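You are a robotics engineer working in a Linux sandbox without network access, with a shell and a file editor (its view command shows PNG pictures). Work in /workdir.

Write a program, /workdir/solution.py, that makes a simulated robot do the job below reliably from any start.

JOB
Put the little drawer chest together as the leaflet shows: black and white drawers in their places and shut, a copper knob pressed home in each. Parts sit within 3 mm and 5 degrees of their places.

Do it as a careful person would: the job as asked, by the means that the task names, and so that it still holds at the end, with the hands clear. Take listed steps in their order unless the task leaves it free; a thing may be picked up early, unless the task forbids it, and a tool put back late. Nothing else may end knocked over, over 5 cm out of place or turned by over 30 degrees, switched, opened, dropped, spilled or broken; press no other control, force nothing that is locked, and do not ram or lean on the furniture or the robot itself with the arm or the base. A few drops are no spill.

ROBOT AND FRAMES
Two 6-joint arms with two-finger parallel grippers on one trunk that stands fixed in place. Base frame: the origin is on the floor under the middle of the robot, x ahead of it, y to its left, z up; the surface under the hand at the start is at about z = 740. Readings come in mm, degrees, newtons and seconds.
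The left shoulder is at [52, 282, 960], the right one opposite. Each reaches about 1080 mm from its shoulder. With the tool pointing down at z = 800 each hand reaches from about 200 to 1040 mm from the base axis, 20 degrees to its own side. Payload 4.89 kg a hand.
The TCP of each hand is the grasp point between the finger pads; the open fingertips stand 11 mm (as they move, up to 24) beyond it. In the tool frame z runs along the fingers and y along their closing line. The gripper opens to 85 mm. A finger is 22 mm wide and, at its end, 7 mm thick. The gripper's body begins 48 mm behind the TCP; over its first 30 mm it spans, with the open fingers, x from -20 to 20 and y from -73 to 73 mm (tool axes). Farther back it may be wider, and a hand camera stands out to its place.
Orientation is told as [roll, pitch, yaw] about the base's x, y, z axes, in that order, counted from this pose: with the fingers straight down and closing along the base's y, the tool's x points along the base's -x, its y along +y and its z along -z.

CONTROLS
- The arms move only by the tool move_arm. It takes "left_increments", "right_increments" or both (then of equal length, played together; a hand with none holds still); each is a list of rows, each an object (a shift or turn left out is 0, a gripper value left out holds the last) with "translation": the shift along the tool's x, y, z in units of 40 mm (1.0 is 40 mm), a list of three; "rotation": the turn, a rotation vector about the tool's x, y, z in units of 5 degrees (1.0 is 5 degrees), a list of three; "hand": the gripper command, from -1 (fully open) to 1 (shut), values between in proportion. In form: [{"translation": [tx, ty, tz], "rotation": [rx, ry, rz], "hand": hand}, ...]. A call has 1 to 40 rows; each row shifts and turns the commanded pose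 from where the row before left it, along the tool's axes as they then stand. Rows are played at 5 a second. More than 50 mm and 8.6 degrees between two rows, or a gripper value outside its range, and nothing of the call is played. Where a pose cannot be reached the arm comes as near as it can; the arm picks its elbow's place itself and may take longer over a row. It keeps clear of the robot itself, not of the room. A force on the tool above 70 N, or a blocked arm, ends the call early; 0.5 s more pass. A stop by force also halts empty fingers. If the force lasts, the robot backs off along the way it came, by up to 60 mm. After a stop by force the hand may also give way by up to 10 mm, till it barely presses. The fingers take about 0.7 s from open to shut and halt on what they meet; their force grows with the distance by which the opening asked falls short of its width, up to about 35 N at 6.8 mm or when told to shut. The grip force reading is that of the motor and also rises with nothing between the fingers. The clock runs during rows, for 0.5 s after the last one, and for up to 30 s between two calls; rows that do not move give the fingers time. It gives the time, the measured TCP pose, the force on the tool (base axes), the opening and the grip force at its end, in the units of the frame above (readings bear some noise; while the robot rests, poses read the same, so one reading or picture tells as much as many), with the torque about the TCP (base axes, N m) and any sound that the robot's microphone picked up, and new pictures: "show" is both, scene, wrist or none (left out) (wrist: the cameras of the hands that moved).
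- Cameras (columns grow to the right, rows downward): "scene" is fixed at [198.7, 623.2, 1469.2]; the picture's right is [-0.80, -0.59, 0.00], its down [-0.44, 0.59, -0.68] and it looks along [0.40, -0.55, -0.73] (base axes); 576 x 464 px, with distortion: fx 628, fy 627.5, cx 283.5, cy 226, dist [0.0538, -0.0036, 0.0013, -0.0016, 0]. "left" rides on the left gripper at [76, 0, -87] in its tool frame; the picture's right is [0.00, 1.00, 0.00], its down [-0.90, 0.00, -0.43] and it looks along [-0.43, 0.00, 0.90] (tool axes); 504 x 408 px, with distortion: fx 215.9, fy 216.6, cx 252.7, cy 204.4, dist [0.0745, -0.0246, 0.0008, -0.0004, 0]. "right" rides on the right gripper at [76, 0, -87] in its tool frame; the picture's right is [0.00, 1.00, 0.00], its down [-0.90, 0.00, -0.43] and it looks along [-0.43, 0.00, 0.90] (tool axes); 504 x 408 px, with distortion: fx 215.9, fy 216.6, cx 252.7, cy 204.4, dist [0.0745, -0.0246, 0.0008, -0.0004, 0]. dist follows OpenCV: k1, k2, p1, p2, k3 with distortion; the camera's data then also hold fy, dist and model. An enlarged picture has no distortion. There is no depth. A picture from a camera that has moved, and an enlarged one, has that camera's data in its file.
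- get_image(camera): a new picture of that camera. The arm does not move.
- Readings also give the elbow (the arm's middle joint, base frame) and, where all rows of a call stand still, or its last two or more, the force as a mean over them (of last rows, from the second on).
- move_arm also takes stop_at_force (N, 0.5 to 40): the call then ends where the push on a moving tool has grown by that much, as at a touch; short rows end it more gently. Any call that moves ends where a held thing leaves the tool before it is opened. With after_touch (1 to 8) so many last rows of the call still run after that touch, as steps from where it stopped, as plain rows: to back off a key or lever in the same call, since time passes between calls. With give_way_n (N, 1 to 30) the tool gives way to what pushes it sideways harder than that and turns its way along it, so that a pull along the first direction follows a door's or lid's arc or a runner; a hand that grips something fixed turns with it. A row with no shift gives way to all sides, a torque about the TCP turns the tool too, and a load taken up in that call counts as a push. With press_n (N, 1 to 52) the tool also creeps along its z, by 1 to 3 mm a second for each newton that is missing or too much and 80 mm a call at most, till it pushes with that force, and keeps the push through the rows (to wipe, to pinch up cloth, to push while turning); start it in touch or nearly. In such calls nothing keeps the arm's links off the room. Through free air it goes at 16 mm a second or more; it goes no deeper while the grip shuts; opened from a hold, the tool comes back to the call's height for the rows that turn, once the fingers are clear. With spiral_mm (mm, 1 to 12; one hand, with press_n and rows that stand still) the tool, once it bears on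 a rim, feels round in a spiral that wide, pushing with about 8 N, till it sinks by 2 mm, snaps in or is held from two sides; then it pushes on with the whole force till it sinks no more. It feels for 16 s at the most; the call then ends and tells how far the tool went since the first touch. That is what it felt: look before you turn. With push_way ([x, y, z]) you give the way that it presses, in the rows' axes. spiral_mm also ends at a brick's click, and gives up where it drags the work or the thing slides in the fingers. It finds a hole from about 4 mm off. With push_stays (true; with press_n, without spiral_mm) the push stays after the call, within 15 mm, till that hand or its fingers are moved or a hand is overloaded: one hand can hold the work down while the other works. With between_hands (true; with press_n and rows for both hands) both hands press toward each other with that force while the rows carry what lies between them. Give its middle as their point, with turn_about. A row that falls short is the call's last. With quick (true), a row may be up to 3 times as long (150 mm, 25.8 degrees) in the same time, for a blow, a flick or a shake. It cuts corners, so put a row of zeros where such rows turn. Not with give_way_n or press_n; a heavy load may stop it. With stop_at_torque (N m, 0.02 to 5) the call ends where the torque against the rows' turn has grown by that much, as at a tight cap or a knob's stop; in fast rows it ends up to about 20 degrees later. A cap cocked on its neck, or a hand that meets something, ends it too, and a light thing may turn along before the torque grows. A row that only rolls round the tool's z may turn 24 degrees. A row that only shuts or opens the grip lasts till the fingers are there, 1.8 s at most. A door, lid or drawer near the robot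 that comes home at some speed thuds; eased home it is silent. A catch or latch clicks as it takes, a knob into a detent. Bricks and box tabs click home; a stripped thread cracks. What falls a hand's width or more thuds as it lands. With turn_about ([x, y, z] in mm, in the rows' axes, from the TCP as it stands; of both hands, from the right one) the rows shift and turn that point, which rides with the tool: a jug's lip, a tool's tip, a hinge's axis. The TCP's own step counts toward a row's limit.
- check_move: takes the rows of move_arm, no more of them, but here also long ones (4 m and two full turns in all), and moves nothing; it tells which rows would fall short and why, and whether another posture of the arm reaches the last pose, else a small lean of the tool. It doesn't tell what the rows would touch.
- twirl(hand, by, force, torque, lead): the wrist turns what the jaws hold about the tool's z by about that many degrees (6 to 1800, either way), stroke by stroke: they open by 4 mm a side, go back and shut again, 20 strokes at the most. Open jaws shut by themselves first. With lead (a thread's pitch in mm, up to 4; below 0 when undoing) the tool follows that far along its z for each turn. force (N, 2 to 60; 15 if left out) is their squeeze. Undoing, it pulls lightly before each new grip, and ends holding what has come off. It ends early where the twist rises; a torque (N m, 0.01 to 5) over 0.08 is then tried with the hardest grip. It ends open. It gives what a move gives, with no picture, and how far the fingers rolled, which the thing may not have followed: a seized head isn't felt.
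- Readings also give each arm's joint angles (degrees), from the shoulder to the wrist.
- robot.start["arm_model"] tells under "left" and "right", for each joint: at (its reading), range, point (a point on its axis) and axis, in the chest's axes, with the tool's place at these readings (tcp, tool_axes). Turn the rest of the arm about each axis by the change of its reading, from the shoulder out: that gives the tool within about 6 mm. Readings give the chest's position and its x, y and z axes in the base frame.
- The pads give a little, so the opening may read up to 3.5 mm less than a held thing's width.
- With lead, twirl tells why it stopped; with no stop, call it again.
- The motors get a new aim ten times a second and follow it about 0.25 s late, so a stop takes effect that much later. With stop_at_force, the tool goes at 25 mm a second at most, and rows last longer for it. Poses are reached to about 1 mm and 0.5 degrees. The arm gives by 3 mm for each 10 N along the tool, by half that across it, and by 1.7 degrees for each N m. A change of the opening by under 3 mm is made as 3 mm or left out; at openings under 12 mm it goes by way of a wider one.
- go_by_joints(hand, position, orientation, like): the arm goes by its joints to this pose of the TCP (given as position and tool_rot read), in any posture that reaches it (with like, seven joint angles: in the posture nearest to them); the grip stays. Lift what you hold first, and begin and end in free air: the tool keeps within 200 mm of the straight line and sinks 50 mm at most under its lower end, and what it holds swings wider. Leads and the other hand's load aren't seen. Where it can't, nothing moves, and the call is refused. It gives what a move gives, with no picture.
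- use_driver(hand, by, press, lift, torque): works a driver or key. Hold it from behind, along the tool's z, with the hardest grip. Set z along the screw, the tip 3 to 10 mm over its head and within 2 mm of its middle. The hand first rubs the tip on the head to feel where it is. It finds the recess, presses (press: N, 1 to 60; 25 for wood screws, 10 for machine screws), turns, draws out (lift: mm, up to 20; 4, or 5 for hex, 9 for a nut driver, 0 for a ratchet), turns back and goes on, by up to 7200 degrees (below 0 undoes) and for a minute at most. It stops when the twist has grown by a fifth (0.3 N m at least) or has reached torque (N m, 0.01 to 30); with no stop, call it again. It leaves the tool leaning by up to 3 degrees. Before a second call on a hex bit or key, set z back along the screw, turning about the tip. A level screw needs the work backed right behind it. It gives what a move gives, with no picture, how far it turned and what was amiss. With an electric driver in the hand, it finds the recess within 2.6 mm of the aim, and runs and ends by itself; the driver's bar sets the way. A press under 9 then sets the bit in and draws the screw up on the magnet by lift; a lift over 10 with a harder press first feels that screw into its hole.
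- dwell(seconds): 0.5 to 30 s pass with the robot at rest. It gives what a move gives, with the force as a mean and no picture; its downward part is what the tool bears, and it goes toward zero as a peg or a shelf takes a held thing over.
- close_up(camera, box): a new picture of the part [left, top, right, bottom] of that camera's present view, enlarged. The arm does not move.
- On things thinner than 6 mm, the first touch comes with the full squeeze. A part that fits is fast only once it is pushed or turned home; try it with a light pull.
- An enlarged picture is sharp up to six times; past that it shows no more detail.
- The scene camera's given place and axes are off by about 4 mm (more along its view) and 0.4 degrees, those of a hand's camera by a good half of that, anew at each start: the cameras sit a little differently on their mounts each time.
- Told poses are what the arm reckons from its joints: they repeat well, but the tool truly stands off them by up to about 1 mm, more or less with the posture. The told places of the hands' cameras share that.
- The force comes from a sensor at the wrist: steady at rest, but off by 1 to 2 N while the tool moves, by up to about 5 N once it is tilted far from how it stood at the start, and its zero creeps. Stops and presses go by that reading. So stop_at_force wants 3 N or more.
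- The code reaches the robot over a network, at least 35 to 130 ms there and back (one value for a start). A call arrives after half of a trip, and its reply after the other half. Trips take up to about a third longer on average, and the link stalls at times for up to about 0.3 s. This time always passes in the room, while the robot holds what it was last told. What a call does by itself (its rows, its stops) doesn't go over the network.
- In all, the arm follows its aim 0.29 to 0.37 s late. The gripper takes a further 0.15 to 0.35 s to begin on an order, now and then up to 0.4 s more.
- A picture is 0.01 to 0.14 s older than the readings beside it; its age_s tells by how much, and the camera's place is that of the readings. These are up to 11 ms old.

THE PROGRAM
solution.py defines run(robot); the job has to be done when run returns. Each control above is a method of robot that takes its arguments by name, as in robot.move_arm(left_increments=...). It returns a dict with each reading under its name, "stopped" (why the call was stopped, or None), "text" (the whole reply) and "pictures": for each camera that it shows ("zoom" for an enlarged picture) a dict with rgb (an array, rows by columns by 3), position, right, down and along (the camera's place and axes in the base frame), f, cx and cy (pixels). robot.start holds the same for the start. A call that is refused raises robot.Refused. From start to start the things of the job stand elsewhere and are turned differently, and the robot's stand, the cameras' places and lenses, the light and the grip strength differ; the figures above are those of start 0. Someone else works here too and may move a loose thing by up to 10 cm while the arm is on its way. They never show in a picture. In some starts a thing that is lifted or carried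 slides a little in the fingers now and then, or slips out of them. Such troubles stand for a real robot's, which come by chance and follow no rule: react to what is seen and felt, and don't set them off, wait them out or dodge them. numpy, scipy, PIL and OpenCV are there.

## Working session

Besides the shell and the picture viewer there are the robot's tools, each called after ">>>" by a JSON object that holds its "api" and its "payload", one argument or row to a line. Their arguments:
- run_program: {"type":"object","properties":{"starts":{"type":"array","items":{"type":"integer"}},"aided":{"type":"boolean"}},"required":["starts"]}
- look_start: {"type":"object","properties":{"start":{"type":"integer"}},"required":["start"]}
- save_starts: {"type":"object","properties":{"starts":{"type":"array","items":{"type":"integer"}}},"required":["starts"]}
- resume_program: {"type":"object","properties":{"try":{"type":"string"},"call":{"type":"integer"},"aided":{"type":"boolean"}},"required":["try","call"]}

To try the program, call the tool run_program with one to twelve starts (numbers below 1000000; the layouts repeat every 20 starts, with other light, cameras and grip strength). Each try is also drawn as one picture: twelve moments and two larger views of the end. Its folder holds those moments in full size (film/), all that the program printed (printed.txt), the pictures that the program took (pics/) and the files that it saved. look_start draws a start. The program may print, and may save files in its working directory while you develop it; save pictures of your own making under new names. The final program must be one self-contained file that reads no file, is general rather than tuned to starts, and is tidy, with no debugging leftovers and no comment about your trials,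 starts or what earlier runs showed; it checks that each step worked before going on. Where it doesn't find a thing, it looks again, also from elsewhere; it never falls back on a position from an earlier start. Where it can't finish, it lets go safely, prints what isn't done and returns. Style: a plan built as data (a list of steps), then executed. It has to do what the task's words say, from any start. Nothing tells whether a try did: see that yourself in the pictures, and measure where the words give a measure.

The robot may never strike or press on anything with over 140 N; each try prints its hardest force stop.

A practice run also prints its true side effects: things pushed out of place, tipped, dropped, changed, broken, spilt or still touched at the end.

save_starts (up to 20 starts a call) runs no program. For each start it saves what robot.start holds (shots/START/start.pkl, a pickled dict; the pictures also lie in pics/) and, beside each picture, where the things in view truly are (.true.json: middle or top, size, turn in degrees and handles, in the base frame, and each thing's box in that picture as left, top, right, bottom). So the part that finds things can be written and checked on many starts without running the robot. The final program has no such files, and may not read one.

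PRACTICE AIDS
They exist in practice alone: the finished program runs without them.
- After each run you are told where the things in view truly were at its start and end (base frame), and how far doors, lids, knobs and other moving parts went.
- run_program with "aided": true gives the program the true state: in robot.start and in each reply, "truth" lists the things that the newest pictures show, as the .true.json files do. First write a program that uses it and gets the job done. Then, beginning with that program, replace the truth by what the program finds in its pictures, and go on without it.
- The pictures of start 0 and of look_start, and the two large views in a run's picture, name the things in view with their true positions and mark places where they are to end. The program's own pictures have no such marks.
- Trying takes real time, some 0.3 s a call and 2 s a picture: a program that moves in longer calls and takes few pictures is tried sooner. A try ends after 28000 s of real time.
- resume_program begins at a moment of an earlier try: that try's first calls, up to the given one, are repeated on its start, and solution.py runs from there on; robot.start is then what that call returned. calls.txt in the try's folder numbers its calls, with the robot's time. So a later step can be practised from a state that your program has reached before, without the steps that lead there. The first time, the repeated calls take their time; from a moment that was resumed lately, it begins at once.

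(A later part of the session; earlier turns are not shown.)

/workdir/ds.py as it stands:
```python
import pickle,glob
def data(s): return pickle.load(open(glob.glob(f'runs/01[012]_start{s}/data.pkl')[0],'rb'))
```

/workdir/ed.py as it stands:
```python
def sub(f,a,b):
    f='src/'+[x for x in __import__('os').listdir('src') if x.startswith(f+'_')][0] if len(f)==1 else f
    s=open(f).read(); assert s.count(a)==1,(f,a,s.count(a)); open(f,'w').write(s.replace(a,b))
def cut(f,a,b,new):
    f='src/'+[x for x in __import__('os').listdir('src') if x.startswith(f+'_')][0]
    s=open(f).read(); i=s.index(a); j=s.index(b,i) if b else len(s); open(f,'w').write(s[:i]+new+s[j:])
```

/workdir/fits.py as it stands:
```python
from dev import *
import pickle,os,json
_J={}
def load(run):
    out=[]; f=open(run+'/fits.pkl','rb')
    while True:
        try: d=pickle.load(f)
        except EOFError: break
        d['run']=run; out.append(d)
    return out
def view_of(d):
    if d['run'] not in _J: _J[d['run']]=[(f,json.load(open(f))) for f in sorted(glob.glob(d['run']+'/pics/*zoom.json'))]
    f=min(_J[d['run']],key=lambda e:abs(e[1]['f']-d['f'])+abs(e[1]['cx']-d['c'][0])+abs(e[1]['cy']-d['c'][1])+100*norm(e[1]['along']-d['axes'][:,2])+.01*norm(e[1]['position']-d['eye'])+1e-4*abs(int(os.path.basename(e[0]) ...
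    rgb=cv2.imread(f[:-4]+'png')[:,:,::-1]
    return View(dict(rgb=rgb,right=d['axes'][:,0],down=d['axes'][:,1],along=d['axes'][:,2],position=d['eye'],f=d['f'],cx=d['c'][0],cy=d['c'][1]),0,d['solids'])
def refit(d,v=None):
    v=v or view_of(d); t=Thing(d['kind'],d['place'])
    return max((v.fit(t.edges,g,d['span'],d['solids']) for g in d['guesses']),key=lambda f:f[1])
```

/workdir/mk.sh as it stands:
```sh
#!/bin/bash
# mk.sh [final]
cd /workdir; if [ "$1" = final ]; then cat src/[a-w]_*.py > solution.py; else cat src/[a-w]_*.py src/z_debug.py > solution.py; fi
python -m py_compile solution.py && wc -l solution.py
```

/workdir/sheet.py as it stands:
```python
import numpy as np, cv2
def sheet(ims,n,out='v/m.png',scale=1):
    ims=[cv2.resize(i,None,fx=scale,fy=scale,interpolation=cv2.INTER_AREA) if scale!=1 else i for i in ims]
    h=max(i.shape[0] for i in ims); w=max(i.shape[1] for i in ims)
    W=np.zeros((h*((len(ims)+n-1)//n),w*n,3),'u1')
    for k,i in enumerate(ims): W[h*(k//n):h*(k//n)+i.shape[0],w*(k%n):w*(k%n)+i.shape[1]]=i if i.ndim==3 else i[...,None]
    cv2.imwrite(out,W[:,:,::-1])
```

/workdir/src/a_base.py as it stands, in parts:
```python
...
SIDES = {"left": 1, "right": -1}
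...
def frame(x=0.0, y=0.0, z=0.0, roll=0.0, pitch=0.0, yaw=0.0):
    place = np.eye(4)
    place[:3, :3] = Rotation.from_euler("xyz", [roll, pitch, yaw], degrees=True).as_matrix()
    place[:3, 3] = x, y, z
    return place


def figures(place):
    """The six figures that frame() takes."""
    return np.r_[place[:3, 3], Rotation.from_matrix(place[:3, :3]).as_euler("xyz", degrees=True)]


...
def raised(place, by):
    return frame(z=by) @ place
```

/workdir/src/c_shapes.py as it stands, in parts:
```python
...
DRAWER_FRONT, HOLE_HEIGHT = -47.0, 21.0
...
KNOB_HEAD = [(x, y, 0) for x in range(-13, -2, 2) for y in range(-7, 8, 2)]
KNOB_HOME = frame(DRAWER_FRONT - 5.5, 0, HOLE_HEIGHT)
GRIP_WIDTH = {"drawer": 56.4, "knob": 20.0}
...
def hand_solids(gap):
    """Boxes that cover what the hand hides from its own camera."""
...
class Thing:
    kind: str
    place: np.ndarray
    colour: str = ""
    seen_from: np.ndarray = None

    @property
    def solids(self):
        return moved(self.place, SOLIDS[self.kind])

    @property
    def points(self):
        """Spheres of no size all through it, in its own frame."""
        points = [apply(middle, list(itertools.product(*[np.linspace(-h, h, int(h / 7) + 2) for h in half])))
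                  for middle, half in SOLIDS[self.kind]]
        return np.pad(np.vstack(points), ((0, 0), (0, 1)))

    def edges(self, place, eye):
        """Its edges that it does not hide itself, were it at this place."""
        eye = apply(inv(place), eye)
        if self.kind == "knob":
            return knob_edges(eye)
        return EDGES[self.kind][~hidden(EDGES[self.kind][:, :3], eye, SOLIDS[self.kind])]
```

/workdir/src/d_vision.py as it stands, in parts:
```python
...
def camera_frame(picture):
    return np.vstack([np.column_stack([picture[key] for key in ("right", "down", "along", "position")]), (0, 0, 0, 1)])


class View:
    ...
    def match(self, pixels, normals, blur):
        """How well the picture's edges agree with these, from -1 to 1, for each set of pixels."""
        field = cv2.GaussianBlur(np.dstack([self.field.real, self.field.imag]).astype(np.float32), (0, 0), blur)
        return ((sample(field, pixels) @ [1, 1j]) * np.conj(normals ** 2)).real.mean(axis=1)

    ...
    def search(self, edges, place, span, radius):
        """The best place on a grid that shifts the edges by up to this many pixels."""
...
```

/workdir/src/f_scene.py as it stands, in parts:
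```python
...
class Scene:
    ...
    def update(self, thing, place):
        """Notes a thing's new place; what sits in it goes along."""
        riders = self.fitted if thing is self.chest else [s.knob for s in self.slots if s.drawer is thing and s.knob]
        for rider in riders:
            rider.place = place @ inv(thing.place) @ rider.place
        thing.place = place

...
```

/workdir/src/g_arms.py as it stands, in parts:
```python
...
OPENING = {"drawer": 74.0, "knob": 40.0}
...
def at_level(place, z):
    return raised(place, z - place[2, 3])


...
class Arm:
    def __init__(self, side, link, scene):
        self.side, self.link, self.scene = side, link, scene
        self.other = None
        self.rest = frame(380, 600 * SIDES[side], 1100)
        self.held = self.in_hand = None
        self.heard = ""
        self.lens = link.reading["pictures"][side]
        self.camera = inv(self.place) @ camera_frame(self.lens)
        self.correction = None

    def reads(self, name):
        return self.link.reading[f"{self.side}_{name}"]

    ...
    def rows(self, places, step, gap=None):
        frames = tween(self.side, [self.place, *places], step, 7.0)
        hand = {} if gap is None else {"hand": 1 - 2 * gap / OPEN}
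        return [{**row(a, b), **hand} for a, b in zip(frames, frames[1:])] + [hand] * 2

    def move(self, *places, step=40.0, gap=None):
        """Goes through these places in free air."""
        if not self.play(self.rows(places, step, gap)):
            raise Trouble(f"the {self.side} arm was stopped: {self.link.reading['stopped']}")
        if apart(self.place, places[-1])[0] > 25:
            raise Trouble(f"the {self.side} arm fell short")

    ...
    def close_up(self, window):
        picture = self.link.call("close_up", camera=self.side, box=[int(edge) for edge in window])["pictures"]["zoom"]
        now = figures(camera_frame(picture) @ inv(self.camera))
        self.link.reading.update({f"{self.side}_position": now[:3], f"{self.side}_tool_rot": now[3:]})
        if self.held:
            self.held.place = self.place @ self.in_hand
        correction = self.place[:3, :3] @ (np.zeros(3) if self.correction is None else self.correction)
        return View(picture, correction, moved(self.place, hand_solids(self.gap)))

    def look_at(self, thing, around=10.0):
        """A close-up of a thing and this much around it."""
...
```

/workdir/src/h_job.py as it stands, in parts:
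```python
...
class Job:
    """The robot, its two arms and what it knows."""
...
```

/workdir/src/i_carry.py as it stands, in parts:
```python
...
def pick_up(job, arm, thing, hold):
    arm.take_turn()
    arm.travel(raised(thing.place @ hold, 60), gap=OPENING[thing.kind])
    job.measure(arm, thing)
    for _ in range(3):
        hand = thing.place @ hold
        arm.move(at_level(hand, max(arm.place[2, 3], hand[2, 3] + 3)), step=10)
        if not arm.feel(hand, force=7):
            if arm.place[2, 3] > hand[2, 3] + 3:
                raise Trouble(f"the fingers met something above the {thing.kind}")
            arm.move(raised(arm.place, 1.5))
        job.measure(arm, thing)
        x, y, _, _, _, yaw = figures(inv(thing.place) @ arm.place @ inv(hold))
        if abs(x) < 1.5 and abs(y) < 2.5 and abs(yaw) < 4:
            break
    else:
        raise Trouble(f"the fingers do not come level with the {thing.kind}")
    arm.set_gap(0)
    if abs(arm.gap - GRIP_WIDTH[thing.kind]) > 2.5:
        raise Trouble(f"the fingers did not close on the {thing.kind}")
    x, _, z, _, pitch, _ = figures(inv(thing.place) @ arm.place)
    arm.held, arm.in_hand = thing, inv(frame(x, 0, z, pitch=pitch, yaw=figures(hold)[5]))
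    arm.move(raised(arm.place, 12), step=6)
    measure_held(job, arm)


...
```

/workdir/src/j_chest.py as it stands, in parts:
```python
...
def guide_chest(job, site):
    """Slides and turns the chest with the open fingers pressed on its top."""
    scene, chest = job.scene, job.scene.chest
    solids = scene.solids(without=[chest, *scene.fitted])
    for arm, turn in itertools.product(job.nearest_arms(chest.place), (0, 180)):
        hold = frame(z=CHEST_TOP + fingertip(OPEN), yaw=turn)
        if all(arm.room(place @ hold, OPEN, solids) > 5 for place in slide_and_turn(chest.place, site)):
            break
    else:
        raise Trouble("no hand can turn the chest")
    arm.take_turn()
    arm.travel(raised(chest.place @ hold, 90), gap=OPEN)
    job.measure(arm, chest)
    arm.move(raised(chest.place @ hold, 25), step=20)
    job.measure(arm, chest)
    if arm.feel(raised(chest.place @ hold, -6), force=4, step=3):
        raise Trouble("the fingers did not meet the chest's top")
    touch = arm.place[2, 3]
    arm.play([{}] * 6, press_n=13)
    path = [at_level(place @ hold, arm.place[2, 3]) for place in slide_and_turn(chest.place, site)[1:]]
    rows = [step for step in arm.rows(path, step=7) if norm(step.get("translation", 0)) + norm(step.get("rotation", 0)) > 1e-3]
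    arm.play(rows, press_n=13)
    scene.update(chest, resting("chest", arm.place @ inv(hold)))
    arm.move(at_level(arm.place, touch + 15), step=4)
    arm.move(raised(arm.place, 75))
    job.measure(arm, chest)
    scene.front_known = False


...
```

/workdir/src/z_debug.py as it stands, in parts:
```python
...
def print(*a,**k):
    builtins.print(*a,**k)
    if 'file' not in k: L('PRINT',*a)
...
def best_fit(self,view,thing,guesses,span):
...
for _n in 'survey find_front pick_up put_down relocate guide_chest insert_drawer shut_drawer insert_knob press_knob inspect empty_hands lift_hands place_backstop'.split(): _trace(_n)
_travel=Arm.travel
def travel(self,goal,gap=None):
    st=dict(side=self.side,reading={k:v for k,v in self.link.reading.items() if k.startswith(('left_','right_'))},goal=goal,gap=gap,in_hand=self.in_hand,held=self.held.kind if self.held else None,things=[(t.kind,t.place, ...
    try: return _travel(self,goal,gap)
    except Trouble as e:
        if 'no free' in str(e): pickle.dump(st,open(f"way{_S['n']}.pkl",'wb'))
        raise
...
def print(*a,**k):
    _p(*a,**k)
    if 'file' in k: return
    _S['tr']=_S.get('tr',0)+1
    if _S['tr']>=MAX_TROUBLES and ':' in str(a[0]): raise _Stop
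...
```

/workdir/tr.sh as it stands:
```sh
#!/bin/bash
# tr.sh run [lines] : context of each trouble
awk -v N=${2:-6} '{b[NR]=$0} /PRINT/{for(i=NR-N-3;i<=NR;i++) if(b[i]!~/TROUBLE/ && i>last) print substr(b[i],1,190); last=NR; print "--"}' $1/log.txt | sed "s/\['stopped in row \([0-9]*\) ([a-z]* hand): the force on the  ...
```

View /workdir/v/m.png

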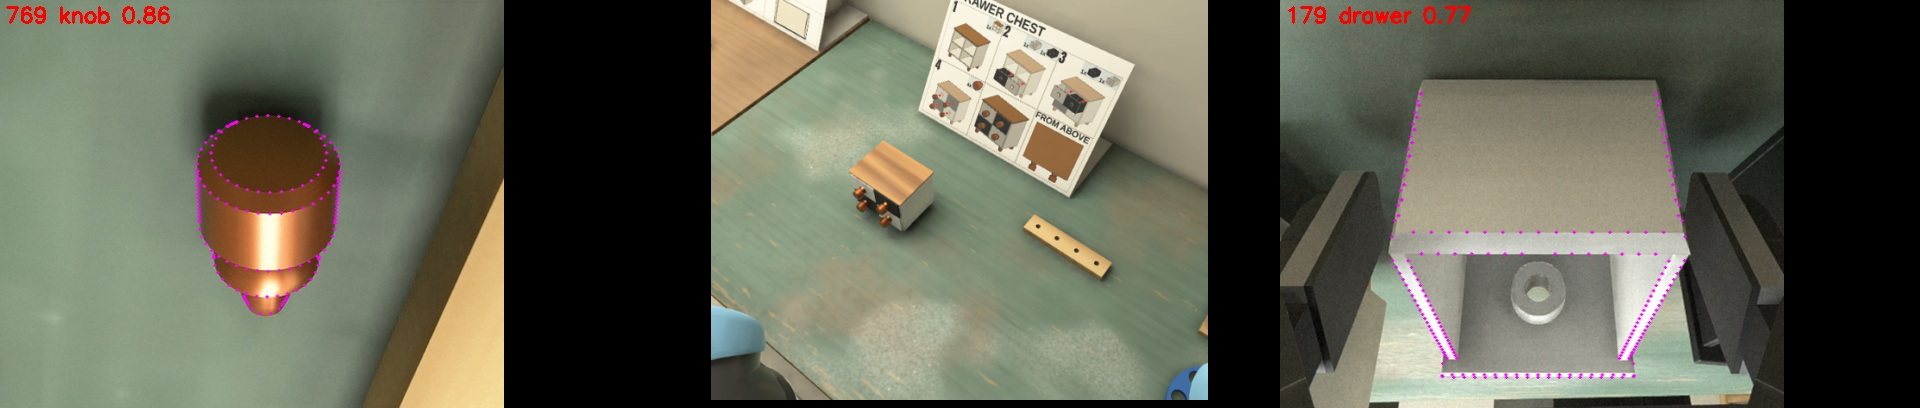

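```bash
cd /workdir && cat > t10.py <<'EOF'
from fits import *
import re
for run in sorted(glob.glob('runs/026_start[5689]')):
    L={d['n']:d for d in load(run)}
    print(run)
    out=[]
    for l in open(run+'/log.txt'):
        m=re.match(r"\[(\d+)\]\s+mv (\w) \{'stop_at_force': 7\} \[(.*?)\] \[(.*?)\] F.*gap ([\d.]+) \[\]",l)
        if m and int(m[1])+1 in L:
            d=L[int(m[1])+1]; T=frame(*map(float,m[3].split()),*map(float,m[4].split()))
            H=d['solids'][8][0]@inv(hand_solids(float(m[5]))[8][0])
            out.append((m[2],round(figures(T)[5]),round(figures(T)[4]),(H-T)[:3,3].round(1),(inv(T)@H)[:3,3].round(1)))
    for o in sorted(out,key=lambda o:o[:2])[::2]: print('  ',*o)
EOF
python t10.py | head -70
```

```text
runs/026_start5
   l -21 -25 [-0.3  0.2 -0.2] [-0.4  0.1 -0. ]
   l 0 -25 [ 0.1  0.2 -0.1] [ 0.   0.2 -0.1]
   l 1 -25 [-0.1  0.1  0. ] [-0.1  0.1  0. ]
   r -25 -25 [-0.5  0.4 -0. ] [-0.6  0.2  0.3]
   r 0 -25 [-0.4 -0.   0.1] [-0.3 -0.   0.3]
   r 1 -25 [-0.2 -0.2  0. ] [-0.2 -0.2  0.1]
   r 2 -25 [-0.4 -0.1  0.1] [-0.3 -0.1  0.2]
   r 128 -20 [ 1.6  0.2 -0. ] [-0.8 -1.4  0.3]
   r 172 -25 [ 1.8  1.1 -0. ] [-1.5 -1.3  0.7]
   r 172 -25 [ 1.9  1.3 -0.2] [-1.7 -1.6  0.5]
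   r 172 -25 [2.  0.9 0. ] [-1.7 -1.2  0.8]
runs/026_start6
   l -11 -25 [ 0.1  0.2 -0.2] [-0.   0.2 -0.2]
   l 0 -24 [ 0.4 -0.4 -0.4] [ 0.2 -0.4 -0.5]
   r -1 -25 [-0.2  0.1  0. ] [-0.2  0.1  0.1]
   r -1 -25 [-0.5 -0.  -0.2] [-0.6 -0.1  0.1]
   r 0 -25 [-0.3 -0.2 -0.4] [-0.4 -0.2 -0.3]
   r 0 -25 [-0.1 -0.3 -0. ] [-0.1 -0.3  0. ]
   r 1 -20 [-0.3 -0.4  0.1] [-0.3 -0.4  0.2]
   r 30 -20 [-0.2 -0.3 -0.1] [-0.3 -0.2  0. ]
   r 99 -20 [-0.4 -1.7 -0.1] [-1.5  0.7  0.4]
   r 130 -20 [-0.1 -1.9 -0.3] [-1.4  1.3  0.2]
runs/026_start8
   l -12 -25 [-0.  -0.1  0. ] [-0.  -0.1  0. ]
   l -2 -25 [-0.4  0.3 -0.1] [-0.5  0.2  0.1]
   l -2 -25 [-0.2  0.2 -0.1] [-0.3  0.2 -0. ]
   l 23 -25 [ 0.   0.4 -0.1] [ 0.1  0.3 -0.1]
   r -1 -25 [-0.4  0.1 -0.3] [-0.5  0.1 -0.1]
   r -1 -25 [-0.7 -0.2 -0.2] [-0.7 -0.2  0.1]
   r 0 -25 [-0.8  0.3 -0.2] [-0.8  0.3  0.1]
   r 180 0 [ 0.8  1.4 -0.1] [-0.8 -1.4 -0.1]
runs/026_start9
   l -18 0 [-0.3 -0.1 -0.2] [-0.2 -0.2 -0.2]
   l 18 0 [ 0.2  0.  -0.3] [ 0.2 -0.  -0.3]
   r -174 -20 [ 2.   1.5 -0. ] [-2.  -1.3  0.7]
   r -174 -20 [ 1.6  1.5 -0.3] [-1.8 -1.3  0.3]
   r -38 -20 [-0.8  0.6 -0. ] [-0.9 -0.   0.3]
   r -1 -25 [-0.3 -0.2 -0.4] [-0.4 -0.2 -0.2]
   r -1 -25 [-0.7 -0.3 -0.2] [-0.7 -0.3  0.1]
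   r 0 -25 [-0.4 -0.2 -0.3] [-0.5 -0.2 -0.1]
   r 0 -25 [-0.5 -0.3 -0.5] [-0.7 -0.3 -0.2]
   r 0 -25 [-0.5 -0.4 -0.3] [-0.6 -0.4 -0.1]
   r 0 -20 [-0.2 -0.4 -0.3] [-0.3 -0.4 -0.2]
   r 6 -25 [-0.5 -0.3 -0.5] [-0.7 -0.2 -0.2]
   r 107 -20 [ 1.3 -0.4 -0.1] [-0.8 -1.1  0.2]
```

```bash
cd /workdir && ls shots | head -30 | tr '\n' ' '; python - <<'EOF'
from dev import *
import pickle,os
for s in sorted(os.listdir('shots'))[:6]:
    S=pickle.load(open(f'shots/{s}/start.pkl','rb'))
    print(s,*[figures(inv(frame(*S[h+'_position'],*S[h+'_tool_rot']))@camera_frame(S['pictures'][h])) for h in SIDES])
for s in (100,101,105):
    D=data(s)
    for k in ('over','zoom'):
        P=D[k] if isinstance(D[k],list) else sum(D[k].values(),[])
        for p in P[:60:8]:
            p=p if isinstance(p,dict) else [q for q in p if isinstance(q,dict) and 'hand' in q][0]
            print(s,k,p['side'],figures(p['hand']).round(),figures(inv(p['hand'])@camera_frame(p)))
EOF
```

```text
0 1 10 11 12 13 14 15 16 17 18 19 2 3 4 5 6 7 8 9 0 [-76.1    0.    87.1  154.51   0.03  89.99] [-75.7    0.7   86.1  154.54   0.01  90.  ]
1 [-75.3    0.23  86.7  154.58   0.05  90.01] [-74.9   -0.57  86.36 154.65   0.05  90.05]
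10 [-76.     0.4   87.4  154.56  -0.03  90.03] [-75.6    0.57  86.3  154.56  -0.05  90.  ]
11 [-75.2    0.3   86.9  154.57  -0.18  89.95] [-74.8    0.1   86.4  154.58  -0.19  89.93]
12 [-76.35   0.4   87.37 154.42   0.02  90.02] [-76.2    0.9   85.5  154.45  -0.02  90.05]
13 [-75.8   -0.7   87.2  154.49   0.07  90.01] [-76.5    0.1   86.2  154.46   0.06  89.99]
100 over left [ 500.  330. 1060.    0.   -0.    0.] [-74.95  -0.3   87.13 154.62   0.07  89.99]
100 zoom left [ 500.  330. 1060.    0.   -0.    0.] [-74.95  -0.2   87.13 154.62   0.08  89.99]
100 zoom left [ 500.  110. 1060.    0.    0.    0.] [-74.81  -0.7   86.88 154.6    0.02  90.03]
100 zoom right [ 500. -110. 1060.   -0.    0.    0.] [-75.7   -1.15  86.1  154.61   0.    90.01]
101 over left [ 500.  330. 1060.    0.    0.    0.] [-75.    -0.47  87.   154.49   0.    89.9 ]
101 zoom left [ 500.  330. 1060.    0.    0.    0.] [-75.    -0.37  87.   154.49   0.01  89.9 ]
101 zoom left [ 720.  109. 1060.    0.    0.   -0.] [-75.5   -0.46  86.9  154.47  -0.03  89.97]
101 zoom right [ 720. -110. 1061.    0.    0.    0.] [-75.55  -0.97  86.07 154.57   0.03  89.91]
105 over left [ 499.  330. 1060.    0.    0.    0.] [-75.1   -0.2   86.9  154.52   0.01  89.99]
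105 zoom left [ 499.  330. 1060.    0.    0.    0.] [-75.1   -0.1   86.9  154.52   0.02  89.99]
105 zoom left [ 720.  110. 1060.    0.    0.    0.] [-75.2   -0.6   87.3  154.54   0.    89.99]
105 zoom right [ 720. -110. 1060.   -0.    0.    0.] [-76.15  -1.1   85.66 154.49  -0.06  89.95]
```

```bash
cd /workdir && python - <<'EOF'
from ed import *
sub('g','''        self.heard = ""
        self.lens = link''','''        self.heard = ""
        self.offset = np.zeros(6)
        self.lens = link''')
sub('g','''    @property
    def place(self):
        return frame(*self.reads("position"), *self.reads("tool_rot"))
''','''    @property
    def told(self):
        return np.r_[self.reads("position"), self.reads("tool_rot")]

    @property
    def place(self):
        """Where the hand is, in step with the place that its camera last told."""
        return frame(*self.told + self.offset)
''')
sub('g','''        now = figures(camera_frame(picture) @ inv(self.camera))
        self.link.reading.update({f"{self.side}_position": now[:3], f"{self.side}_tool_rot": now[3:]})
''','''        self.offset = figures(camera_frame(picture) @ inv(self.camera)) - self.told
''')
sub('i','arm.travel(raised(thing.place @ hold, 60), gap=OPENING[thing.kind])','arm.travel(raised(thing.place @ hold, 60), gap=OPENING[thing.kind] - 6)')
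sub('z','''_travel=Arm.travel''','''_cu=Arm.close_up
_off=open('offsets.txt','w')
def close_up(self,w):
    v=_cu(self,w); builtins.print(_S['n'],self.side,self.told.round(),np.round(self.offset,2).tolist(),file=_off,flush=True); return v
Arm.close_up=close_up
_play=Arm.play
def play(self,rows,**o):
    r=_play(self,rows,**o)
    if self.held and self.held.kind=='knob' and o.get('stop_at_force')==5:
        v=self.look_at(self.held); _S['job'].best_fit(v,self.held,[self.held.place],(1.5,1.1,1.1,0,6,1))
    return r
Arm.play=play
_ji=Job.__init__
def ji(self,r): _ji(self,r); _S['job']=self
Job.__init__=ji
_travel=Arm.travel''')
EOF
./tr.sh runs/026_start10 6 | cut -c1-230 | head -40
```

```text
[60] fit drawer 0.85 [455.2 309.9 740.4 0. -0. 0.2] d [-0.2 -0.3 0.4 -0. -0. ] err [ 1.2 -0.1 0.4]
[60] guide_chest [640. 150. 740. 0. 0. 0.] t 108.2
[64] fit chest 0.82 [682.8 147.7 739.2 0. -0. -88.7] d [ 0. 0. -0.8 -0. 0. ] err [-1.2 -0.3 -0.8]
[66] fit chest 0.83 [682.9 147.7 738.9 -0. 0. -88.7] d [ 0. 0.1 -1.1 0. -0. ] err [-1.1 -0.3 -1.1]
[67] mv l {'stop_at_force': 4} [683.7 148. 866.5] [ -0.2 0.2 -88.6] F [-0.4 -0.1 0.7] gap 85.0 STOP 12
[68] mv l {'press_n': 13} [684. 148. 866.1] [ -0.1 0.1 -88.6] F [-3.6 1.2 12.7] gap 85.4 []
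[69] mv l {'press_n': 13} [640.8 148.9 865.8] [ 0.2 -0.3 -0.2] F [-1.1 0.4 13.7] gap 86.6 []
[70] mv l {} [639.6 149.3 872. ] [ 0.2 -0.1 0.2] F [-0.5 0.4 -0.6] gap 85.0 ['stopped in row 4 (left hand): the held thing left the tool; the commanded pose is now the measured one']
[70] PRINT stand the chest facing the robot: the left arm was stopped: stopped in row 4 (left hand): the held thing left the tool; the commanded pose is now the measured one
--
[475] fit knob 0.78 [604. 124.4 825.8 0. 0. -2. ] d [ 8.4 -0.4 0.9 0. 0.2] err [-0. 0.4 -1.2]
[475] state [(-0.1, -0.0, 1), (-1.1, -0.0, 1), (-0.5, -0.0, 1), (-0.4, -0.0, 1)]
[475] inspect t 894.0
[478] fit chest 0.77 [661.7 153.6 739.4 0. -0. -1.8] d [-0.1 0. -0.6 -0. 0.3] err [-0.3 0.6 -0.6]
[479] fit knob 0.78 [605.2 187.2 780.1 0. -0.1 -2. ] d [ 7.5 0.7 1.2 -0.1 -0.2] err [ 0.2 0.2 -0.9]
[480] fit knob 0.76 [603.9 123.9 779.7 -0. 0. -1.8] d [ 8.2 -0.5 0.8 0. 0.1] err [-0.1 -0.1 -1.3]
[481] fit knob 0.84 [606.1 186.4 825.9 0. -0.2 -1.5] d [ 8.4 0.1 0.9 -0.2 0.4] err [ 1.1 0.4 -1.1]
[482] fit knob 0.80 [604.4 124.3 825.8 0. 0.2 -1.7] d [ 8.7 -0.1 0.8 0.2 0.1] err [ 0.4 0.3 -1.2]
[482] state [(0.5, -0.0, 1), (-0.2, 0.0, 1), (-0.4, -0.0, 1), (-0.7, -0.0, 1)]
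[483] PRINT The chest is put together.
--
```

```bash
cd /workdir && python - <<'EOF'
from ed import *
sub('j','    arm.move(at_level(arm.place, touch + 15), step=4)\n','    arm.play(arm.rows([at_level(arm.place, touch + 15)], step=4))\n')
sub('c','KNOB_HOME = frame(DRAWER_FRONT - 5.5,','KNOB_HOME = frame(DRAWER_FRONT - 6,')
EOF
./mk.sh; nproc
```

```text
1594 solution.py
2
```

>>> {"api": "run_program", "payload": {
  "starts": [5,7,8,11,12,13,14,15],
  "aided": true
}}

```text
start 5: the program ran to its end; ended at 1000 s after 521 calls; force stops 0; side effects: none; picture: runs/031_start5/film.png
truly, at the start (base frame, mm): chest frame middle [608.0, 144.0, 798.0], turned -6.0 degrees; black mini drawer middle [628.0, 473.0, 762.0], turned -53.0 degrees; white mini drawer middle [605.0, 346.0, 762.0], turned -111.0 degrees; white mini drawer middle [618.0, 18.0, 762.0], turned -98.0 degrees; black mini drawer middle [648.0, -113.0, 762.0], turned -115.0 degrees; copper knob middle [720.0, 236.0, 750.0], turned -158.0 degrees; copper knob middle [741.0, 97.0, 750.0], turned 100.0 degrees; copper knob middle [836.0, -203.0, 750.0], turned 128.0 degrees; copper knob middle [535.0, -2.0, 750.0], turned -120.0 degrees; knob block middle [740.0, -50.0, 748.0], turned -90.0 degrees; steel ball middle [752.0, -351.0, 762.0], turned 90.0 degrees; ball cage middle [610.0, -410.0, 752.0], turned -80.0 degrees
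truly, at the end (base frame, mm): chest frame middle [624.0, 152.0, 798.0], turned -89.0 degrees; black mini drawer middle [620.0, 121.0, 828.0], turned -89.0 degrees; white mini drawer middle [619.0, 120.0, 782.0], turned -89.0 degrees; white mini drawer middle [619.0, 182.0, 828.0], turned -90.0 degrees; black mini drawer middle [618.0, 182.0, 782.0], turned -89.0 degrees; copper knob middle [566.0, 182.0, 827.0], turned -90.0 degrees; copper knob middle [567.0, 121.0, 827.0], turned -91.0 degrees; copper knob middle [566.0, 181.0, 781.0], turned 124.0 degrees; copper knob middle [567.0, 119.0, 781.0], turned -91.0 degrees; turntable base middle [620.0, -660.0, 778.0], turned -90.0 degrees
The chest is put together.

start 7: the program ran to its end; ended at 970 s after 507 calls; force stops 0; side effects: none; picture: runs/031_start7/film.png
truly, at the start (base frame, mm): chest frame middle [776.0, 164.0, 798.0], turned 138.0 degrees; black mini drawer middle [587.0, 472.0, 762.0], turned -49.0 degrees; white mini drawer middle [777.0, 319.0, 762.0], turned -60.0 degrees; white mini drawer middle [660.0, 7.0, 762.0], turned -87.0 degrees; black mini drawer middle [699.0, -89.0, 762.0], turned -89.0 degrees; copper knob middle [662.0, 115.0, 750.0], turned -1.0 degrees; copper knob middle [604.0, -172.0, 750.0], turned 149.0 degrees; copper knob middle [840.0, -90.0, 750.0], turned 75.0 degrees; copper knob middle [485.0, 63.0, 750.0], turned 65.0 degrees; ball cage middle [660.0, -410.0, 752.0], turned -80.0 degrees; knob block middle [790.0, -50.0, 748.0], turned -90.0 degrees; steel ball middle [802.0, -351.0, 762.0], turned 90.0 degrees; steel ball middle [802.0, -397.0, 762.0], turned 90.0 degrees
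truly, at the end (base frame, mm): chest frame middle [657.0, 170.0, 798.0], turned -90.0 degrees; black mini drawer middle [652.0, 202.0, 782.0], turned -90.0 degrees; white mini drawer middle [652.0, 201.0, 828.0], turned -90.0 degrees; white mini drawer middle [652.0, 140.0, 782.0], turned -90.0 degrees; black mini drawer middle [652.0, 140.0, 828.0], turned -90.0 degrees; copper knob middle [599.0, 140.0, 781.0], turned -92.0 degrees; copper knob middle [599.0, 201.0, 827.0], turned 162.0 degrees; copper knob middle [840.0, -90.0, 750.0], turned 75.0 degrees; copper knob middle [599.0, 202.0, 781.0], turned 92.0 degrees; knob block middle [790.0, -50.0, 748.0], turned -90.0 degrees
put in the top right knob: no hand can move the knob
put in the top right knob: no hand can move the knob
put in the top right knob: no hand can move the knob
put in the top right knob: no hand can move the knob
put in the top right knob: no hand can move the knob
put in the top right knob: no hand can move the knob
DEBUG STOP

start 8: the program ran to its end; ended at 1192 s after 590 calls; force stops 0; side effects: none; picture: runs/031_start8/film.png
truly, at the start (base frame, mm): chest frame middle [530.0, 92.0, 798.0], turned 121.0 degrees; black mini drawer middle [717.0, 373.0, 762.0], turned -67.0 degrees; white mini drawer middle [601.0, 250.0, 762.0], turned -102.0 degrees; white mini drawer middle [675.0, -2.0, 762.0], turned -90.0 degrees; black mini drawer middle [610.0, -103.0, 762.0], turned -131.0 degrees; copper knob middle [784.0, 202.0, 750.0], turned -157.0 degrees; copper knob middle [657.0, 108.0, 750.0], turned 13.0 degrees; copper knob middle [778.0, 14.0, 750.0], turned -153.0 degrees; copper knob middle [624.0, -264.0, 750.0], turned 139.0 degrees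; knob block middle [740.0, -150.0, 748.0], turned -90.0 degrees; steel ball middle [752.0, -451.0, 762.0], turned 90.0 degrees; ball cage middle [610.0, -510.0, 752.0], turned -80.0 degrees
truly, at the end (base frame, mm): chest frame middle [545.0, 90.0, 798.0], turned -91.0 degrees; black mini drawer middle [540.0, 60.0, 828.0], turned -91.0 degrees; white mini drawer middle [540.0, 59.0, 782.0], turned -91.0 degrees; white mini drawer middle [541.0, 121.0, 828.0], turned -91.0 degrees; black mini drawer middle [541.0, 121.0, 782.0], turned -91.0 degrees; copper knob middle [487.0, 60.0, 827.0], turned -93.0 degrees; copper knob middle [487.0, 60.0, 781.0], turned 90.0 degrees; copper knob middle [488.0, 122.0, 827.0], turned -92.0 degrees; copper knob middle [488.0, 122.0, 781.0], turned 89.0 degrees; ball cage middle [610.0, -510.0, 752.0], turned -80.0 degrees
put in the top left drawer: the drawer is not where it was expected
put in the top right knob: the knob slipped out of the right hand
The chest is put together.

start 11: the program ran to its end; ended at 1853 s after 946 calls; force stops 0; side effects: none; picture: runs/031_start11/film.png
truly, at the start (base frame, mm): chest frame middle [618.0, 79.0, 798.0], turned 127.0 degrees; black mini drawer middle [565.0, 371.0, 762.0], turned -123.0 degrees; white mini drawer middle [475.0, 238.0, 762.0], turned -98.0 degrees; white mini drawer middle [557.0, -68.0, 762.0], turned -90.0 degrees; black mini drawer middle [432.0, -111.0, 762.0], turned -92.0 degrees; copper knob middle [461.0, 78.0, 750.0], turned -153.0 degrees; copper knob middle [787.0, -251.0, 750.0], turned -37.0 degrees; copper knob middle [745.0, 1.0, 750.0], turned 47.0 degrees; copper knob middle [692.0, 204.0, 750.0], turned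 -134.0 degrees; knob block middle [690.0, -150.0, 748.0], turned -90.0 degrees
truly, at the end (base frame, mm): chest frame middle [676.0, 69.0, 798.0], turned -92.0 degrees; black mini drawer middle [670.0, 38.0, 828.0], turned -92.0 degrees; white mini drawer middle [672.0, 99.0, 828.0], turned -92.0 degrees; white mini drawer middle [669.0, 38.0, 782.0], turned -92.0 degrees; black mini drawer middle [671.0, 101.0, 782.0], turned -92.0 degrees; copper knob middle [618.0, 102.0, 781.0], turned 88.0 degrees; copper knob middle [616.0, 40.0, 781.0], turned 104.0 degrees; copper knob middle [613.0, 40.0, 826.0], turned -105.0 degrees; copper knob middle [619.0, 101.0, 827.0], turned 89.0 degrees; ball cage middle [560.0, -510.0, 752.0], turned -80.0 degrees; turntable base middle [570.0, -760.0, 778.0], turned -90.0 degrees
put in the bottom left knob: the knob is not where it was expected
Not done: press the top right knob home; check the whole chest

start 12: the program ran to its end; ended at 1006 s after 524 calls; force stops 0; side effects: none; picture: runs/031_start12/film.png
truly, at the start (base frame, mm): chest frame middle [604.0, 79.0, 798.0], turned -29.0 degrees; black mini drawer middle [668.0, 358.0, 762.0], turned -68.0 degrees; white mini drawer middle [602.0, 208.0, 762.0], turned -89.0 degrees; white mini drawer middle [588.0, -70.0, 762.0], turned -77.0 degrees; black mini drawer middle [419.0, -96.0, 762.0], turned -60.0 degrees; copper knob middle [611.0, -172.0, 750.0], turned -117.0 degrees; copper knob middle [718.0, 98.0, 750.0], turned -101.0 degrees; copper knob middle [728.0, -277.0, 750.0], turned -59.0 degrees; copper knob middle [520.0, -190.0, 750.0], turned -141.0 degrees; knob block middle [690.0, -150.0, 748.0], turned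 -90.0 degrees; steel ball middle [702.0, -451.0, 762.0], turned 90.0 degrees; drawer chest leaflet middle [864.0, 11.0, 873.0], turned -89.0 degrees
truly, at the end (base frame, mm): chest frame middle [562.0, 91.0, 798.0], turned -88.0 degrees; black mini drawer middle [558.0, 61.0, 828.0], turned -88.0 degrees; white mini drawer middle [556.0, 122.0, 828.0], turned -88.0 degrees; white mini drawer middle [557.0, 61.0, 782.0], turned -88.0 degrees; black mini drawer middle [555.0, 123.0, 782.0], turned -88.0 degrees; copper knob middle [505.0, 59.0, 781.0], turned 166.0 degrees; copper knob middle [505.0, 59.0, 827.0], turned 94.0 degrees; copper knob middle [503.0, 120.0, 827.0], turned 95.0 degrees; copper knob middle [503.0, 121.0, 781.0], turned 97.0 degrees; ball cage middle [560.0, -510.0, 752.0], turned -80.0 degrees; turntable base middle [570.0, -760.0, 778.0], turned -90.0 degrees
stand the chest facing the robot: the chest is not where it was expected
The chest is put together.

start 13: the program ran to its end; ended at 1802 s after 951 calls; force stops 0; side effects: none; picture: runs/031_start13/film.png
truly, at the start (base frame, mm): chest frame middle [624.0, 99.0, 798.0], turned -165.0 degrees; black mini drawer middle [489.0, 388.0, 762.0], turned -120.0 degrees; white mini drawer middle [554.0, 267.0, 762.0], turned -83.0 degrees; white mini drawer middle [587.0, -65.0, 762.0], turned -114.0 degrees; black mini drawer middle [506.0, -181.0, 762.0], turned -84.0 degrees; copper knob middle [754.0, -152.0, 750.0], turned -88.0 degrees; copper knob middle [611.0, -206.0, 750.0], turned -130.0 degrees; copper knob middle [749.0, -19.0, 750.0], turned 130.0 degrees; copper knob middle [715.0, -273.0, 750.0], turned 163.0 degrees; drawer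 chest leaflet middle [893.0, 93.0, 873.0], turned -91.0 degrees; ball cage middle [560.0, -510.0, 752.0], turned -80.0 degrees; knob block middle [690.0, -150.0, 748.0], turned -90.0 degrees; steel ball middle [702.0, -451.0, 762.0], turned 90.0 degrees
truly, at the end (base frame, mm): chest frame middle [669.0, 90.0, 798.0], turned -87.0 degrees; black mini drawer middle [665.0, 59.0, 828.0], turned -87.0 degrees; white mini drawer middle [662.0, 121.0, 828.0], turned -87.0 degrees; white mini drawer middle [666.0, 59.0, 782.0], turned -87.0 degrees; black mini drawer middle [663.0, 120.0, 782.0], turned -87.0 degrees; copper knob middle [613.0, 56.0, 827.0], turned 96.0 degrees; copper knob middle [609.0, 118.0, 827.0], turned -87.0 degrees; copper knob middle [613.0, 56.0, 781.0], turned 134.0 degrees; ball cage middle [560.0, -510.0, 752.0], turned -80.0 degrees; turntable base middle [570.0, -760.0, 778.0], turned -90.0 degrees
put in the bottom right drawer: the drawer is not where it was expected
press the top left knob home: the knob is not where it was expected
The chest is put together.

start 14: the program ran to its end; ended at 990 s after 513 calls; force stops 0; side effects: none; picture: runs/031_start14/film.png
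truly, at the start (base frame, mm): chest frame middle [681.0, 117.0, 798.0], turned 72.0 degrees; black mini drawer middle [527.0, 429.0, 762.0], turned -72.0 degrees; white mini drawer middle [469.0, 178.0, 762.0], turned -121.0 degrees; white mini drawer middle [545.0, -6.0, 762.0], turned -88.0 degrees; black mini drawer middle [502.0, -142.0, 762.0], turned -119.0 degrees; copper knob middle [788.0, 46.0, 750.0], turned -75.0 degrees; copper knob middle [678.0, -65.0, 750.0], turned -166.0 degrees; copper knob middle [831.0, -163.0, 750.0], turned 163.0 degrees; copper knob middle [512.0, -225.0, 750.0], turned -116.0 degrees; knob block middle [740.0, -100.0, 748.0], turned -90.0 degrees; ball cage middle [610.0, -460.0, 752.0], turned -80.0 degrees; steel ball middle [752.0, -401.0, 762.0], turned 90.0 degrees; drawer chest leaflet middle [939.0, 140.0, 873.0], turned -90.0 degrees
truly, at the end (base frame, mm): chest frame middle [660.0, 110.0, 798.0], turned -90.0 degrees; black mini drawer middle [656.0, 79.0, 828.0], turned -90.0 degrees; white mini drawer middle [655.0, 79.0, 782.0], turned -90.0 degrees; white mini drawer middle [655.0, 141.0, 828.0], turned -90.0 degrees; black mini drawer middle [655.0, 141.0, 782.0], turned -89.0 degrees; copper knob middle [602.0, 140.0, 827.0], turned 93.0 degrees; copper knob middle [603.0, 78.0, 781.0], turned -92.0 degrees; copper knob middle [603.0, 79.0, 827.0], turned -90.0 degrees; copper knob middle [602.0, 140.0, 781.0], turned 96.0 degrees; turntable base middle [620.0, -710.0, 778.0], turned -90.0 degrees; ball cage middle [610.0, -460.0, 752.0], turned -80.0 degrees
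put in the bottom right drawer: the drawer is not where it was expected
The chest is put together.

start 15: the program ran to its end; ended at 937 s after 478 calls; force stops 0; side effects: none; picture: runs/031_start15/film.png
truly, at the start (base frame, mm): chest frame middle [530.0, 153.0, 798.0], turned 3.0 degrees; black mini drawer middle [661.0, 500.0, 762.0], turned -96.0 degrees; white mini drawer middle [542.0, 355.0, 762.0], turned -61.0 degrees; white mini drawer middle [559.0, 11.0, 762.0], turned -94.0 degrees; black mini drawer middle [542.0, -100.0, 762.0], turned -101.0 degrees; copper knob middle [635.0, -65.0, 750.0], turned -50.0 degrees; copper knob middle [703.0, 278.0, 750.0], turned 87.0 degrees; copper knob middle [675.0, 199.0, 750.0], turned -32.0 degrees; copper knob middle [778.0, 79.0, 750.0], turned -158.0 degrees; knob block middle [740.0, -50.0, 748.0], turned -90.0 degrees; steel ball middle [752.0, -351.0, 762.0], turned 90.0 degrees; ball cage middle [610.0, -410.0, 752.0], turned -80.0 degrees
truly, at the end (base frame, mm): chest frame middle [541.0, 152.0, 798.0], turned -90.0 degrees; black mini drawer middle [537.0, 122.0, 828.0], turned -90.0 degrees; white mini drawer middle [536.0, 121.0, 782.0], turned -90.0 degrees; white mini drawer middle [536.0, 182.0, 828.0], turned -90.0 degrees; black mini drawer middle [536.0, 183.0, 782.0], turned -90.0 degrees; copper knob middle [484.0, 121.0, 781.0], turned 99.0 degrees; copper knob middle [484.0, 182.0, 827.0], turned -143.0 degrees; copper knob middle [483.0, 183.0, 781.0], turned 96.0 degrees; copper knob middle [484.0, 122.0, 827.0], turned 93.0 degrees; turntable base middle [620.0, -660.0, 778.0], turned -90.0 degrees
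The chest is put together.
```

```bash
cd /workdir; cat > pushes.py <<'EOF'
import re,sys,glob
fl=lambda s:[float(x) for x in s.split()]
for f in sorted(sum((glob.glob('runs/'+a+'*/log.txt') for a in sys.argv[1:]),[])):
    out=[];cur=None;seen={};last=''
    for l in open(f):
        m=re.match(r'\[(\d+)\] (insert_knob|press_knob) (\w)\w+ (\w)',l)
        if m: cur=dict(s=m[3]+m[4],k=m[2][0],n=m[1],o=[]); out.append(cur)
        if not cur: continue
        m=re.search(r"fit knob (HELD)? *([\d.]+) \[(.*?)\]",l)
        if m:
            p=fl(m[3]); cur['z']=cur.get('z') if cur['o'] else p[2]
            if "'stop_at_force': 5" in last and m[1]: cur['o'].append(f"<{p[4]:.1f} m{m[2]}>")
            elif cur['o'] and not m[1] and 'end' not in cur: cur['end']=1; cur['o'].append(f"=> pitch {p[4]:.1f} yaw {p[5]:.1f}")
        m=re.search(r"mv r \{'(press_n|stop_at_force)': (\d+).*?\} \[(.*?)\] \[(.*?)\] F \[(.*?)\] T \[(.*?)\]",l)
        if m and m[2] not in('7','8','4','13'):
            p=fl(m[3]);F=fl(m[5]);T=fl(m[6])
            if m[1][0]=='s': cur['p']=p;cur['T']=T;cur['F']=F; cur['o'].append(f"z{cur['z']}")
            else:
                rz=((T[1]-cur['T'][1])*10+20*(F[2]-cur['F'][2]))/(F[0]-cur['F'][0])
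                cur['o'].append(f"{-F[0]:.0f}({F[2]:.0f}|{p[2]-cur['p'][2]:.1f}"+(f"|e{cur['p'][2]+rz-cur['z']:.1f}" if F[0]<-20 else '')+")"+('*' if 'snap' in l else ''))
        last=l
    print(f[5:-8])
    for c in out:
        seen[c['s'],c['k']]=seen.get((c['s'],c['k']),0)+bool(c['o'])
        if c['o'] and seen[c['s'],c['k']]<=3: print('  ',c['s'],c['k'],c['n'],*c['o'])
EOF
python pushes.py 031
```

```text
031_start11
   bl i 285 z780.8 <0.2 m0.53> 12(1|0.1) 22(2|0.7|e1.7) => pitch -0.0 yaw -2.5
   bl p 331 z780.3 26(1|-1.8|e-4.7) 34(4|-0.4|e-3.2)* => pitch 0.3 yaw -1.7
   br i 360 z780.5 <0.1 m0.65> 12(1|0.2) 21(3|0.2|e8.5) => pitch -0.1 yaw -1.9
   br p 403 z780.2 24(1|-1.4|e-3.1) 34(2|-0.5|e-0.6)* => pitch 0.2 yaw -2.5
   tl i 451 z826.1 <0.5 m0.48> 12(2|0.2) 22(2|0.1|e3.4)* => pitch 0.4 yaw -2.4
   tr i 514 z827.2 <0.0 m0.69> 10(2|-0.4) 23(4|-0.3|e3.4) => pitch -0.1 yaw -1.7
   tr p 560 z826.5 25(2|-1.5|e-2.9) 34(1|-2.4|e-2.3) 43(0|-3.4|e-2.2) 51(0|-4.4|e-3.2) => pitch -4.3 yaw -2.2
   tr p 591 z825.3 25(1|-0.4|e-4.6) 35(0|-1.2|e-1.9) 42(0|-2.2|e-4.0) 50(-0|-3.5|e-3.0) => pitch -4.4 yaw -1.9
   tr p 620 z825.4 25(2|-0.1|e-2.6) 36(1|-0.9|e0.0) 43(-0|-1.8|e-2.0) 50(-0|-3.1|e-2.9) => pitch -4.5 yaw -1.8
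031_start12
   bl i 258 z781.9 <0.6 m0.79> 13(1|0.1) 22(2|0.2|e0.2) => pitch 0.5 yaw 0.6
   bl p 303 z781.9 26(-1|-1.1|e-5.6) 35(2|-0.5|e-2.2)* => pitch 0.1 yaw 0.8
   br i 332 z781.8 <0.1 m0.76> 12(1|0.0) 22(3|0.0|e-2.1)* => pitch -0.2 yaw 0.1
   tl i 375 z828.4 <2.6 m0.81> 12(2|0.5) 22(3|0.4|e-9.5) => pitch 1.9 yaw 0.3
   tl p 420 z827.6 24(-2|-0.9|e5.9)* => pitch 0.2 yaw 1.7
   tr i 470 z828.0 <0.2 m0.75> 12(1|0.5) 22(2|0.2|e5.2)* => pitch -0.6 yaw 1.7
031_start13
   bl i 275 z781.9 <0.4 m0.80> 13(2|0.3) 22(4|0.2|e-3.3) => pitch -0.2 yaw 0.2
   bl p 318 z782.0 25(1|-1.1|e-5.4) 34(0|-2.4|e-3.0) 43(1|-2.9|e-4.8) 50(5|-0.5|e-5.4)* => pitch 0.3 yaw 0.5
   br i 352 z781.5 <0.5 m0.80> 12(2|-0.2) 22(3|-0.1|e-0.9) => pitch -0.0 yaw 0.1
   br p 398 z781.4 24(1|-1.6|e-3.3) 34(4|-0.2|e3.1)* => pitch 0.6 yaw -0.2
   tl i 448 z828.2 <0.3 m0.76> 12(2|-0.4) 22(4|-0.2|e4.3) => pitch -0.5 yaw 0.3
   tl p 491 z827.4 25(1|-1.7|e-7.9) 35(0|-2.3|e-4.1) 44(0|-3.5|e-2.8) 50(1|-4.3|e-5.7) => pitch -3.8 yaw 0.0
   tl p 522 z826.5 26(3|-0.7|e3.0) 34(1|-1.6|e0.5) 43(0|-2.4|e0.8) 50(1|-3.7|e1.0) => pitch -4.2 yaw 0.3
   tl p 555 z826.2 25(2|-1.0|e-3.4) 35(1|-1.8|e-3.0) 43(0|-2.7|e-3.6) 51(0|-4.0|e-3.5) => pitch -4.8 yaw 0.8
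   tl i 740 z828.8 <0.3 m0.76> 10(0|0.2) 22(1|0.4|e4.3) => pitch 0.2 yaw 2.6
   tr i 837 z828.4 <0.8 m0.78> 12(1|0.1) 22(3|0.4|e4.7) => pitch 0.4 yaw 2.1
   tr p 880 z828.0 25(-0|-1.9|e6.5) 34(2|-1.3|e8.6)* => pitch 0.1 yaw 3.0
031_start14
   bl i 269 z781.1 <0.5 m0.75> 12(2|0.2) 23(4|-0.1|e-0.2)* => pitch 0.3 yaw 0.7
   br i 332 z781.0 <0.7 m0.72> 13(4|0.3) 22(4|-0.2|e7.8)* => pitch -0.1 yaw -0.1
   tl i 399 z828.1 <0.2 m0.74> 13(2|0.0) 24(4|-0.3|e1.9)* => pitch -0.1 yaw -0.1
   tr i 464 z827.7 <0.5 m0.71> 12(3|-0.2) 15(3|-0.2)* => pitch 0.4 yaw 0.1
031_start15
   bl i 237 z780.7 <1.5 m0.76> 13(2|-0.2) 22(3|0.0|e1.5) => pitch 1.2 yaw 0.1
   bl p 285 z781.0 26(1|-2.3|e-1.2) 34(2|-1.1|e2.8)* => pitch 0.3 yaw 0.9
   br i 317 z780.9 <1.4 m0.63> 13(2|-0.1) 22(4|-0.3|e-0.2)* => pitch 0.4 yaw 0.3
   tl i 358 z827.7 <0.1 m0.70> 12(1|0.3) 22(2|0.2|e1.5)* => pitch 0.2 yaw -0.0
   tr i 421 z828.3 <0.4 m0.68> 13(3|0.3) 22(2|0.0|e6.8)* => pitch -0.0 yaw 0.1
031_start5
   bl i 243 z781.3 <0.4 m0.50> 12(1|0.4) 22(3|0.3|e-2.4) => pitch -1.3 yaw 0.8
   bl p 287 z781.3 26(0|-1.8|e-1.4) 35(1|-2.5|e-3.1) 43(0|-3.3|e-4.2) 52(4|-0.5|e-1.1)* => pitch 0.2 yaw 1.3
   br i 335 z781.9 <0.0 m0.60> 12(2|-0.3) 17(2|-0.4)* => pitch -0.2 yaw 0.4
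   tl i 398 z828.3 <-0.1 m0.51> 12(2|0.4) 22(3|0.4|e9.1)* => pitch 0.2 yaw 0.5
   tr i 468 z827.7 <-0.1 m0.67> 12(4|0.5) 20(3|0.2)* => pitch 0.0 yaw 0.5
031_start7
   bl i 248 z781.4 <2.0 m0.79> 12(1|0.2) 22(0|-0.4|e0.6)* => pitch 0.2 yaw -0.7
   br i 288 z780.7 <0.8 m0.77> 12(0|0.3) 22(2|-0.1|e2.9)* => pitch 0.1 yaw -0.9
   tl i 331 z826.8 <0.7 m0.81> 12(-0|0.1) 22(0|-0.2|e6.3)* => pitch -0.1 yaw -0.5
031_start8
   bl i 268 z781.4 <1.1 m0.73> 13(2|0.1) 23(3|0.4|e6.2) => pitch 0.5 yaw -1.3
   bl p 315 z781.4 25(2|-0.8|e0.1)* => pitch 0.4 yaw -1.1
   br i 362 z781.7 <0.3 m0.66> 13(2|-0.3) 22(3|-0.4|e-1.9)* => pitch 0.5 yaw -0.9
   tl i 427 z827.6 <0.5 m0.74> 13(2|-0.2) 22(3|-0.3|e3.0)* => pitch 0.2 yaw -0.9
   tr i 540 z827.5 <0.1 m0.70> 12(1|0.3) 22(3|0.2|e-1.7)* => pitch 0.0 yaw -0.6
```

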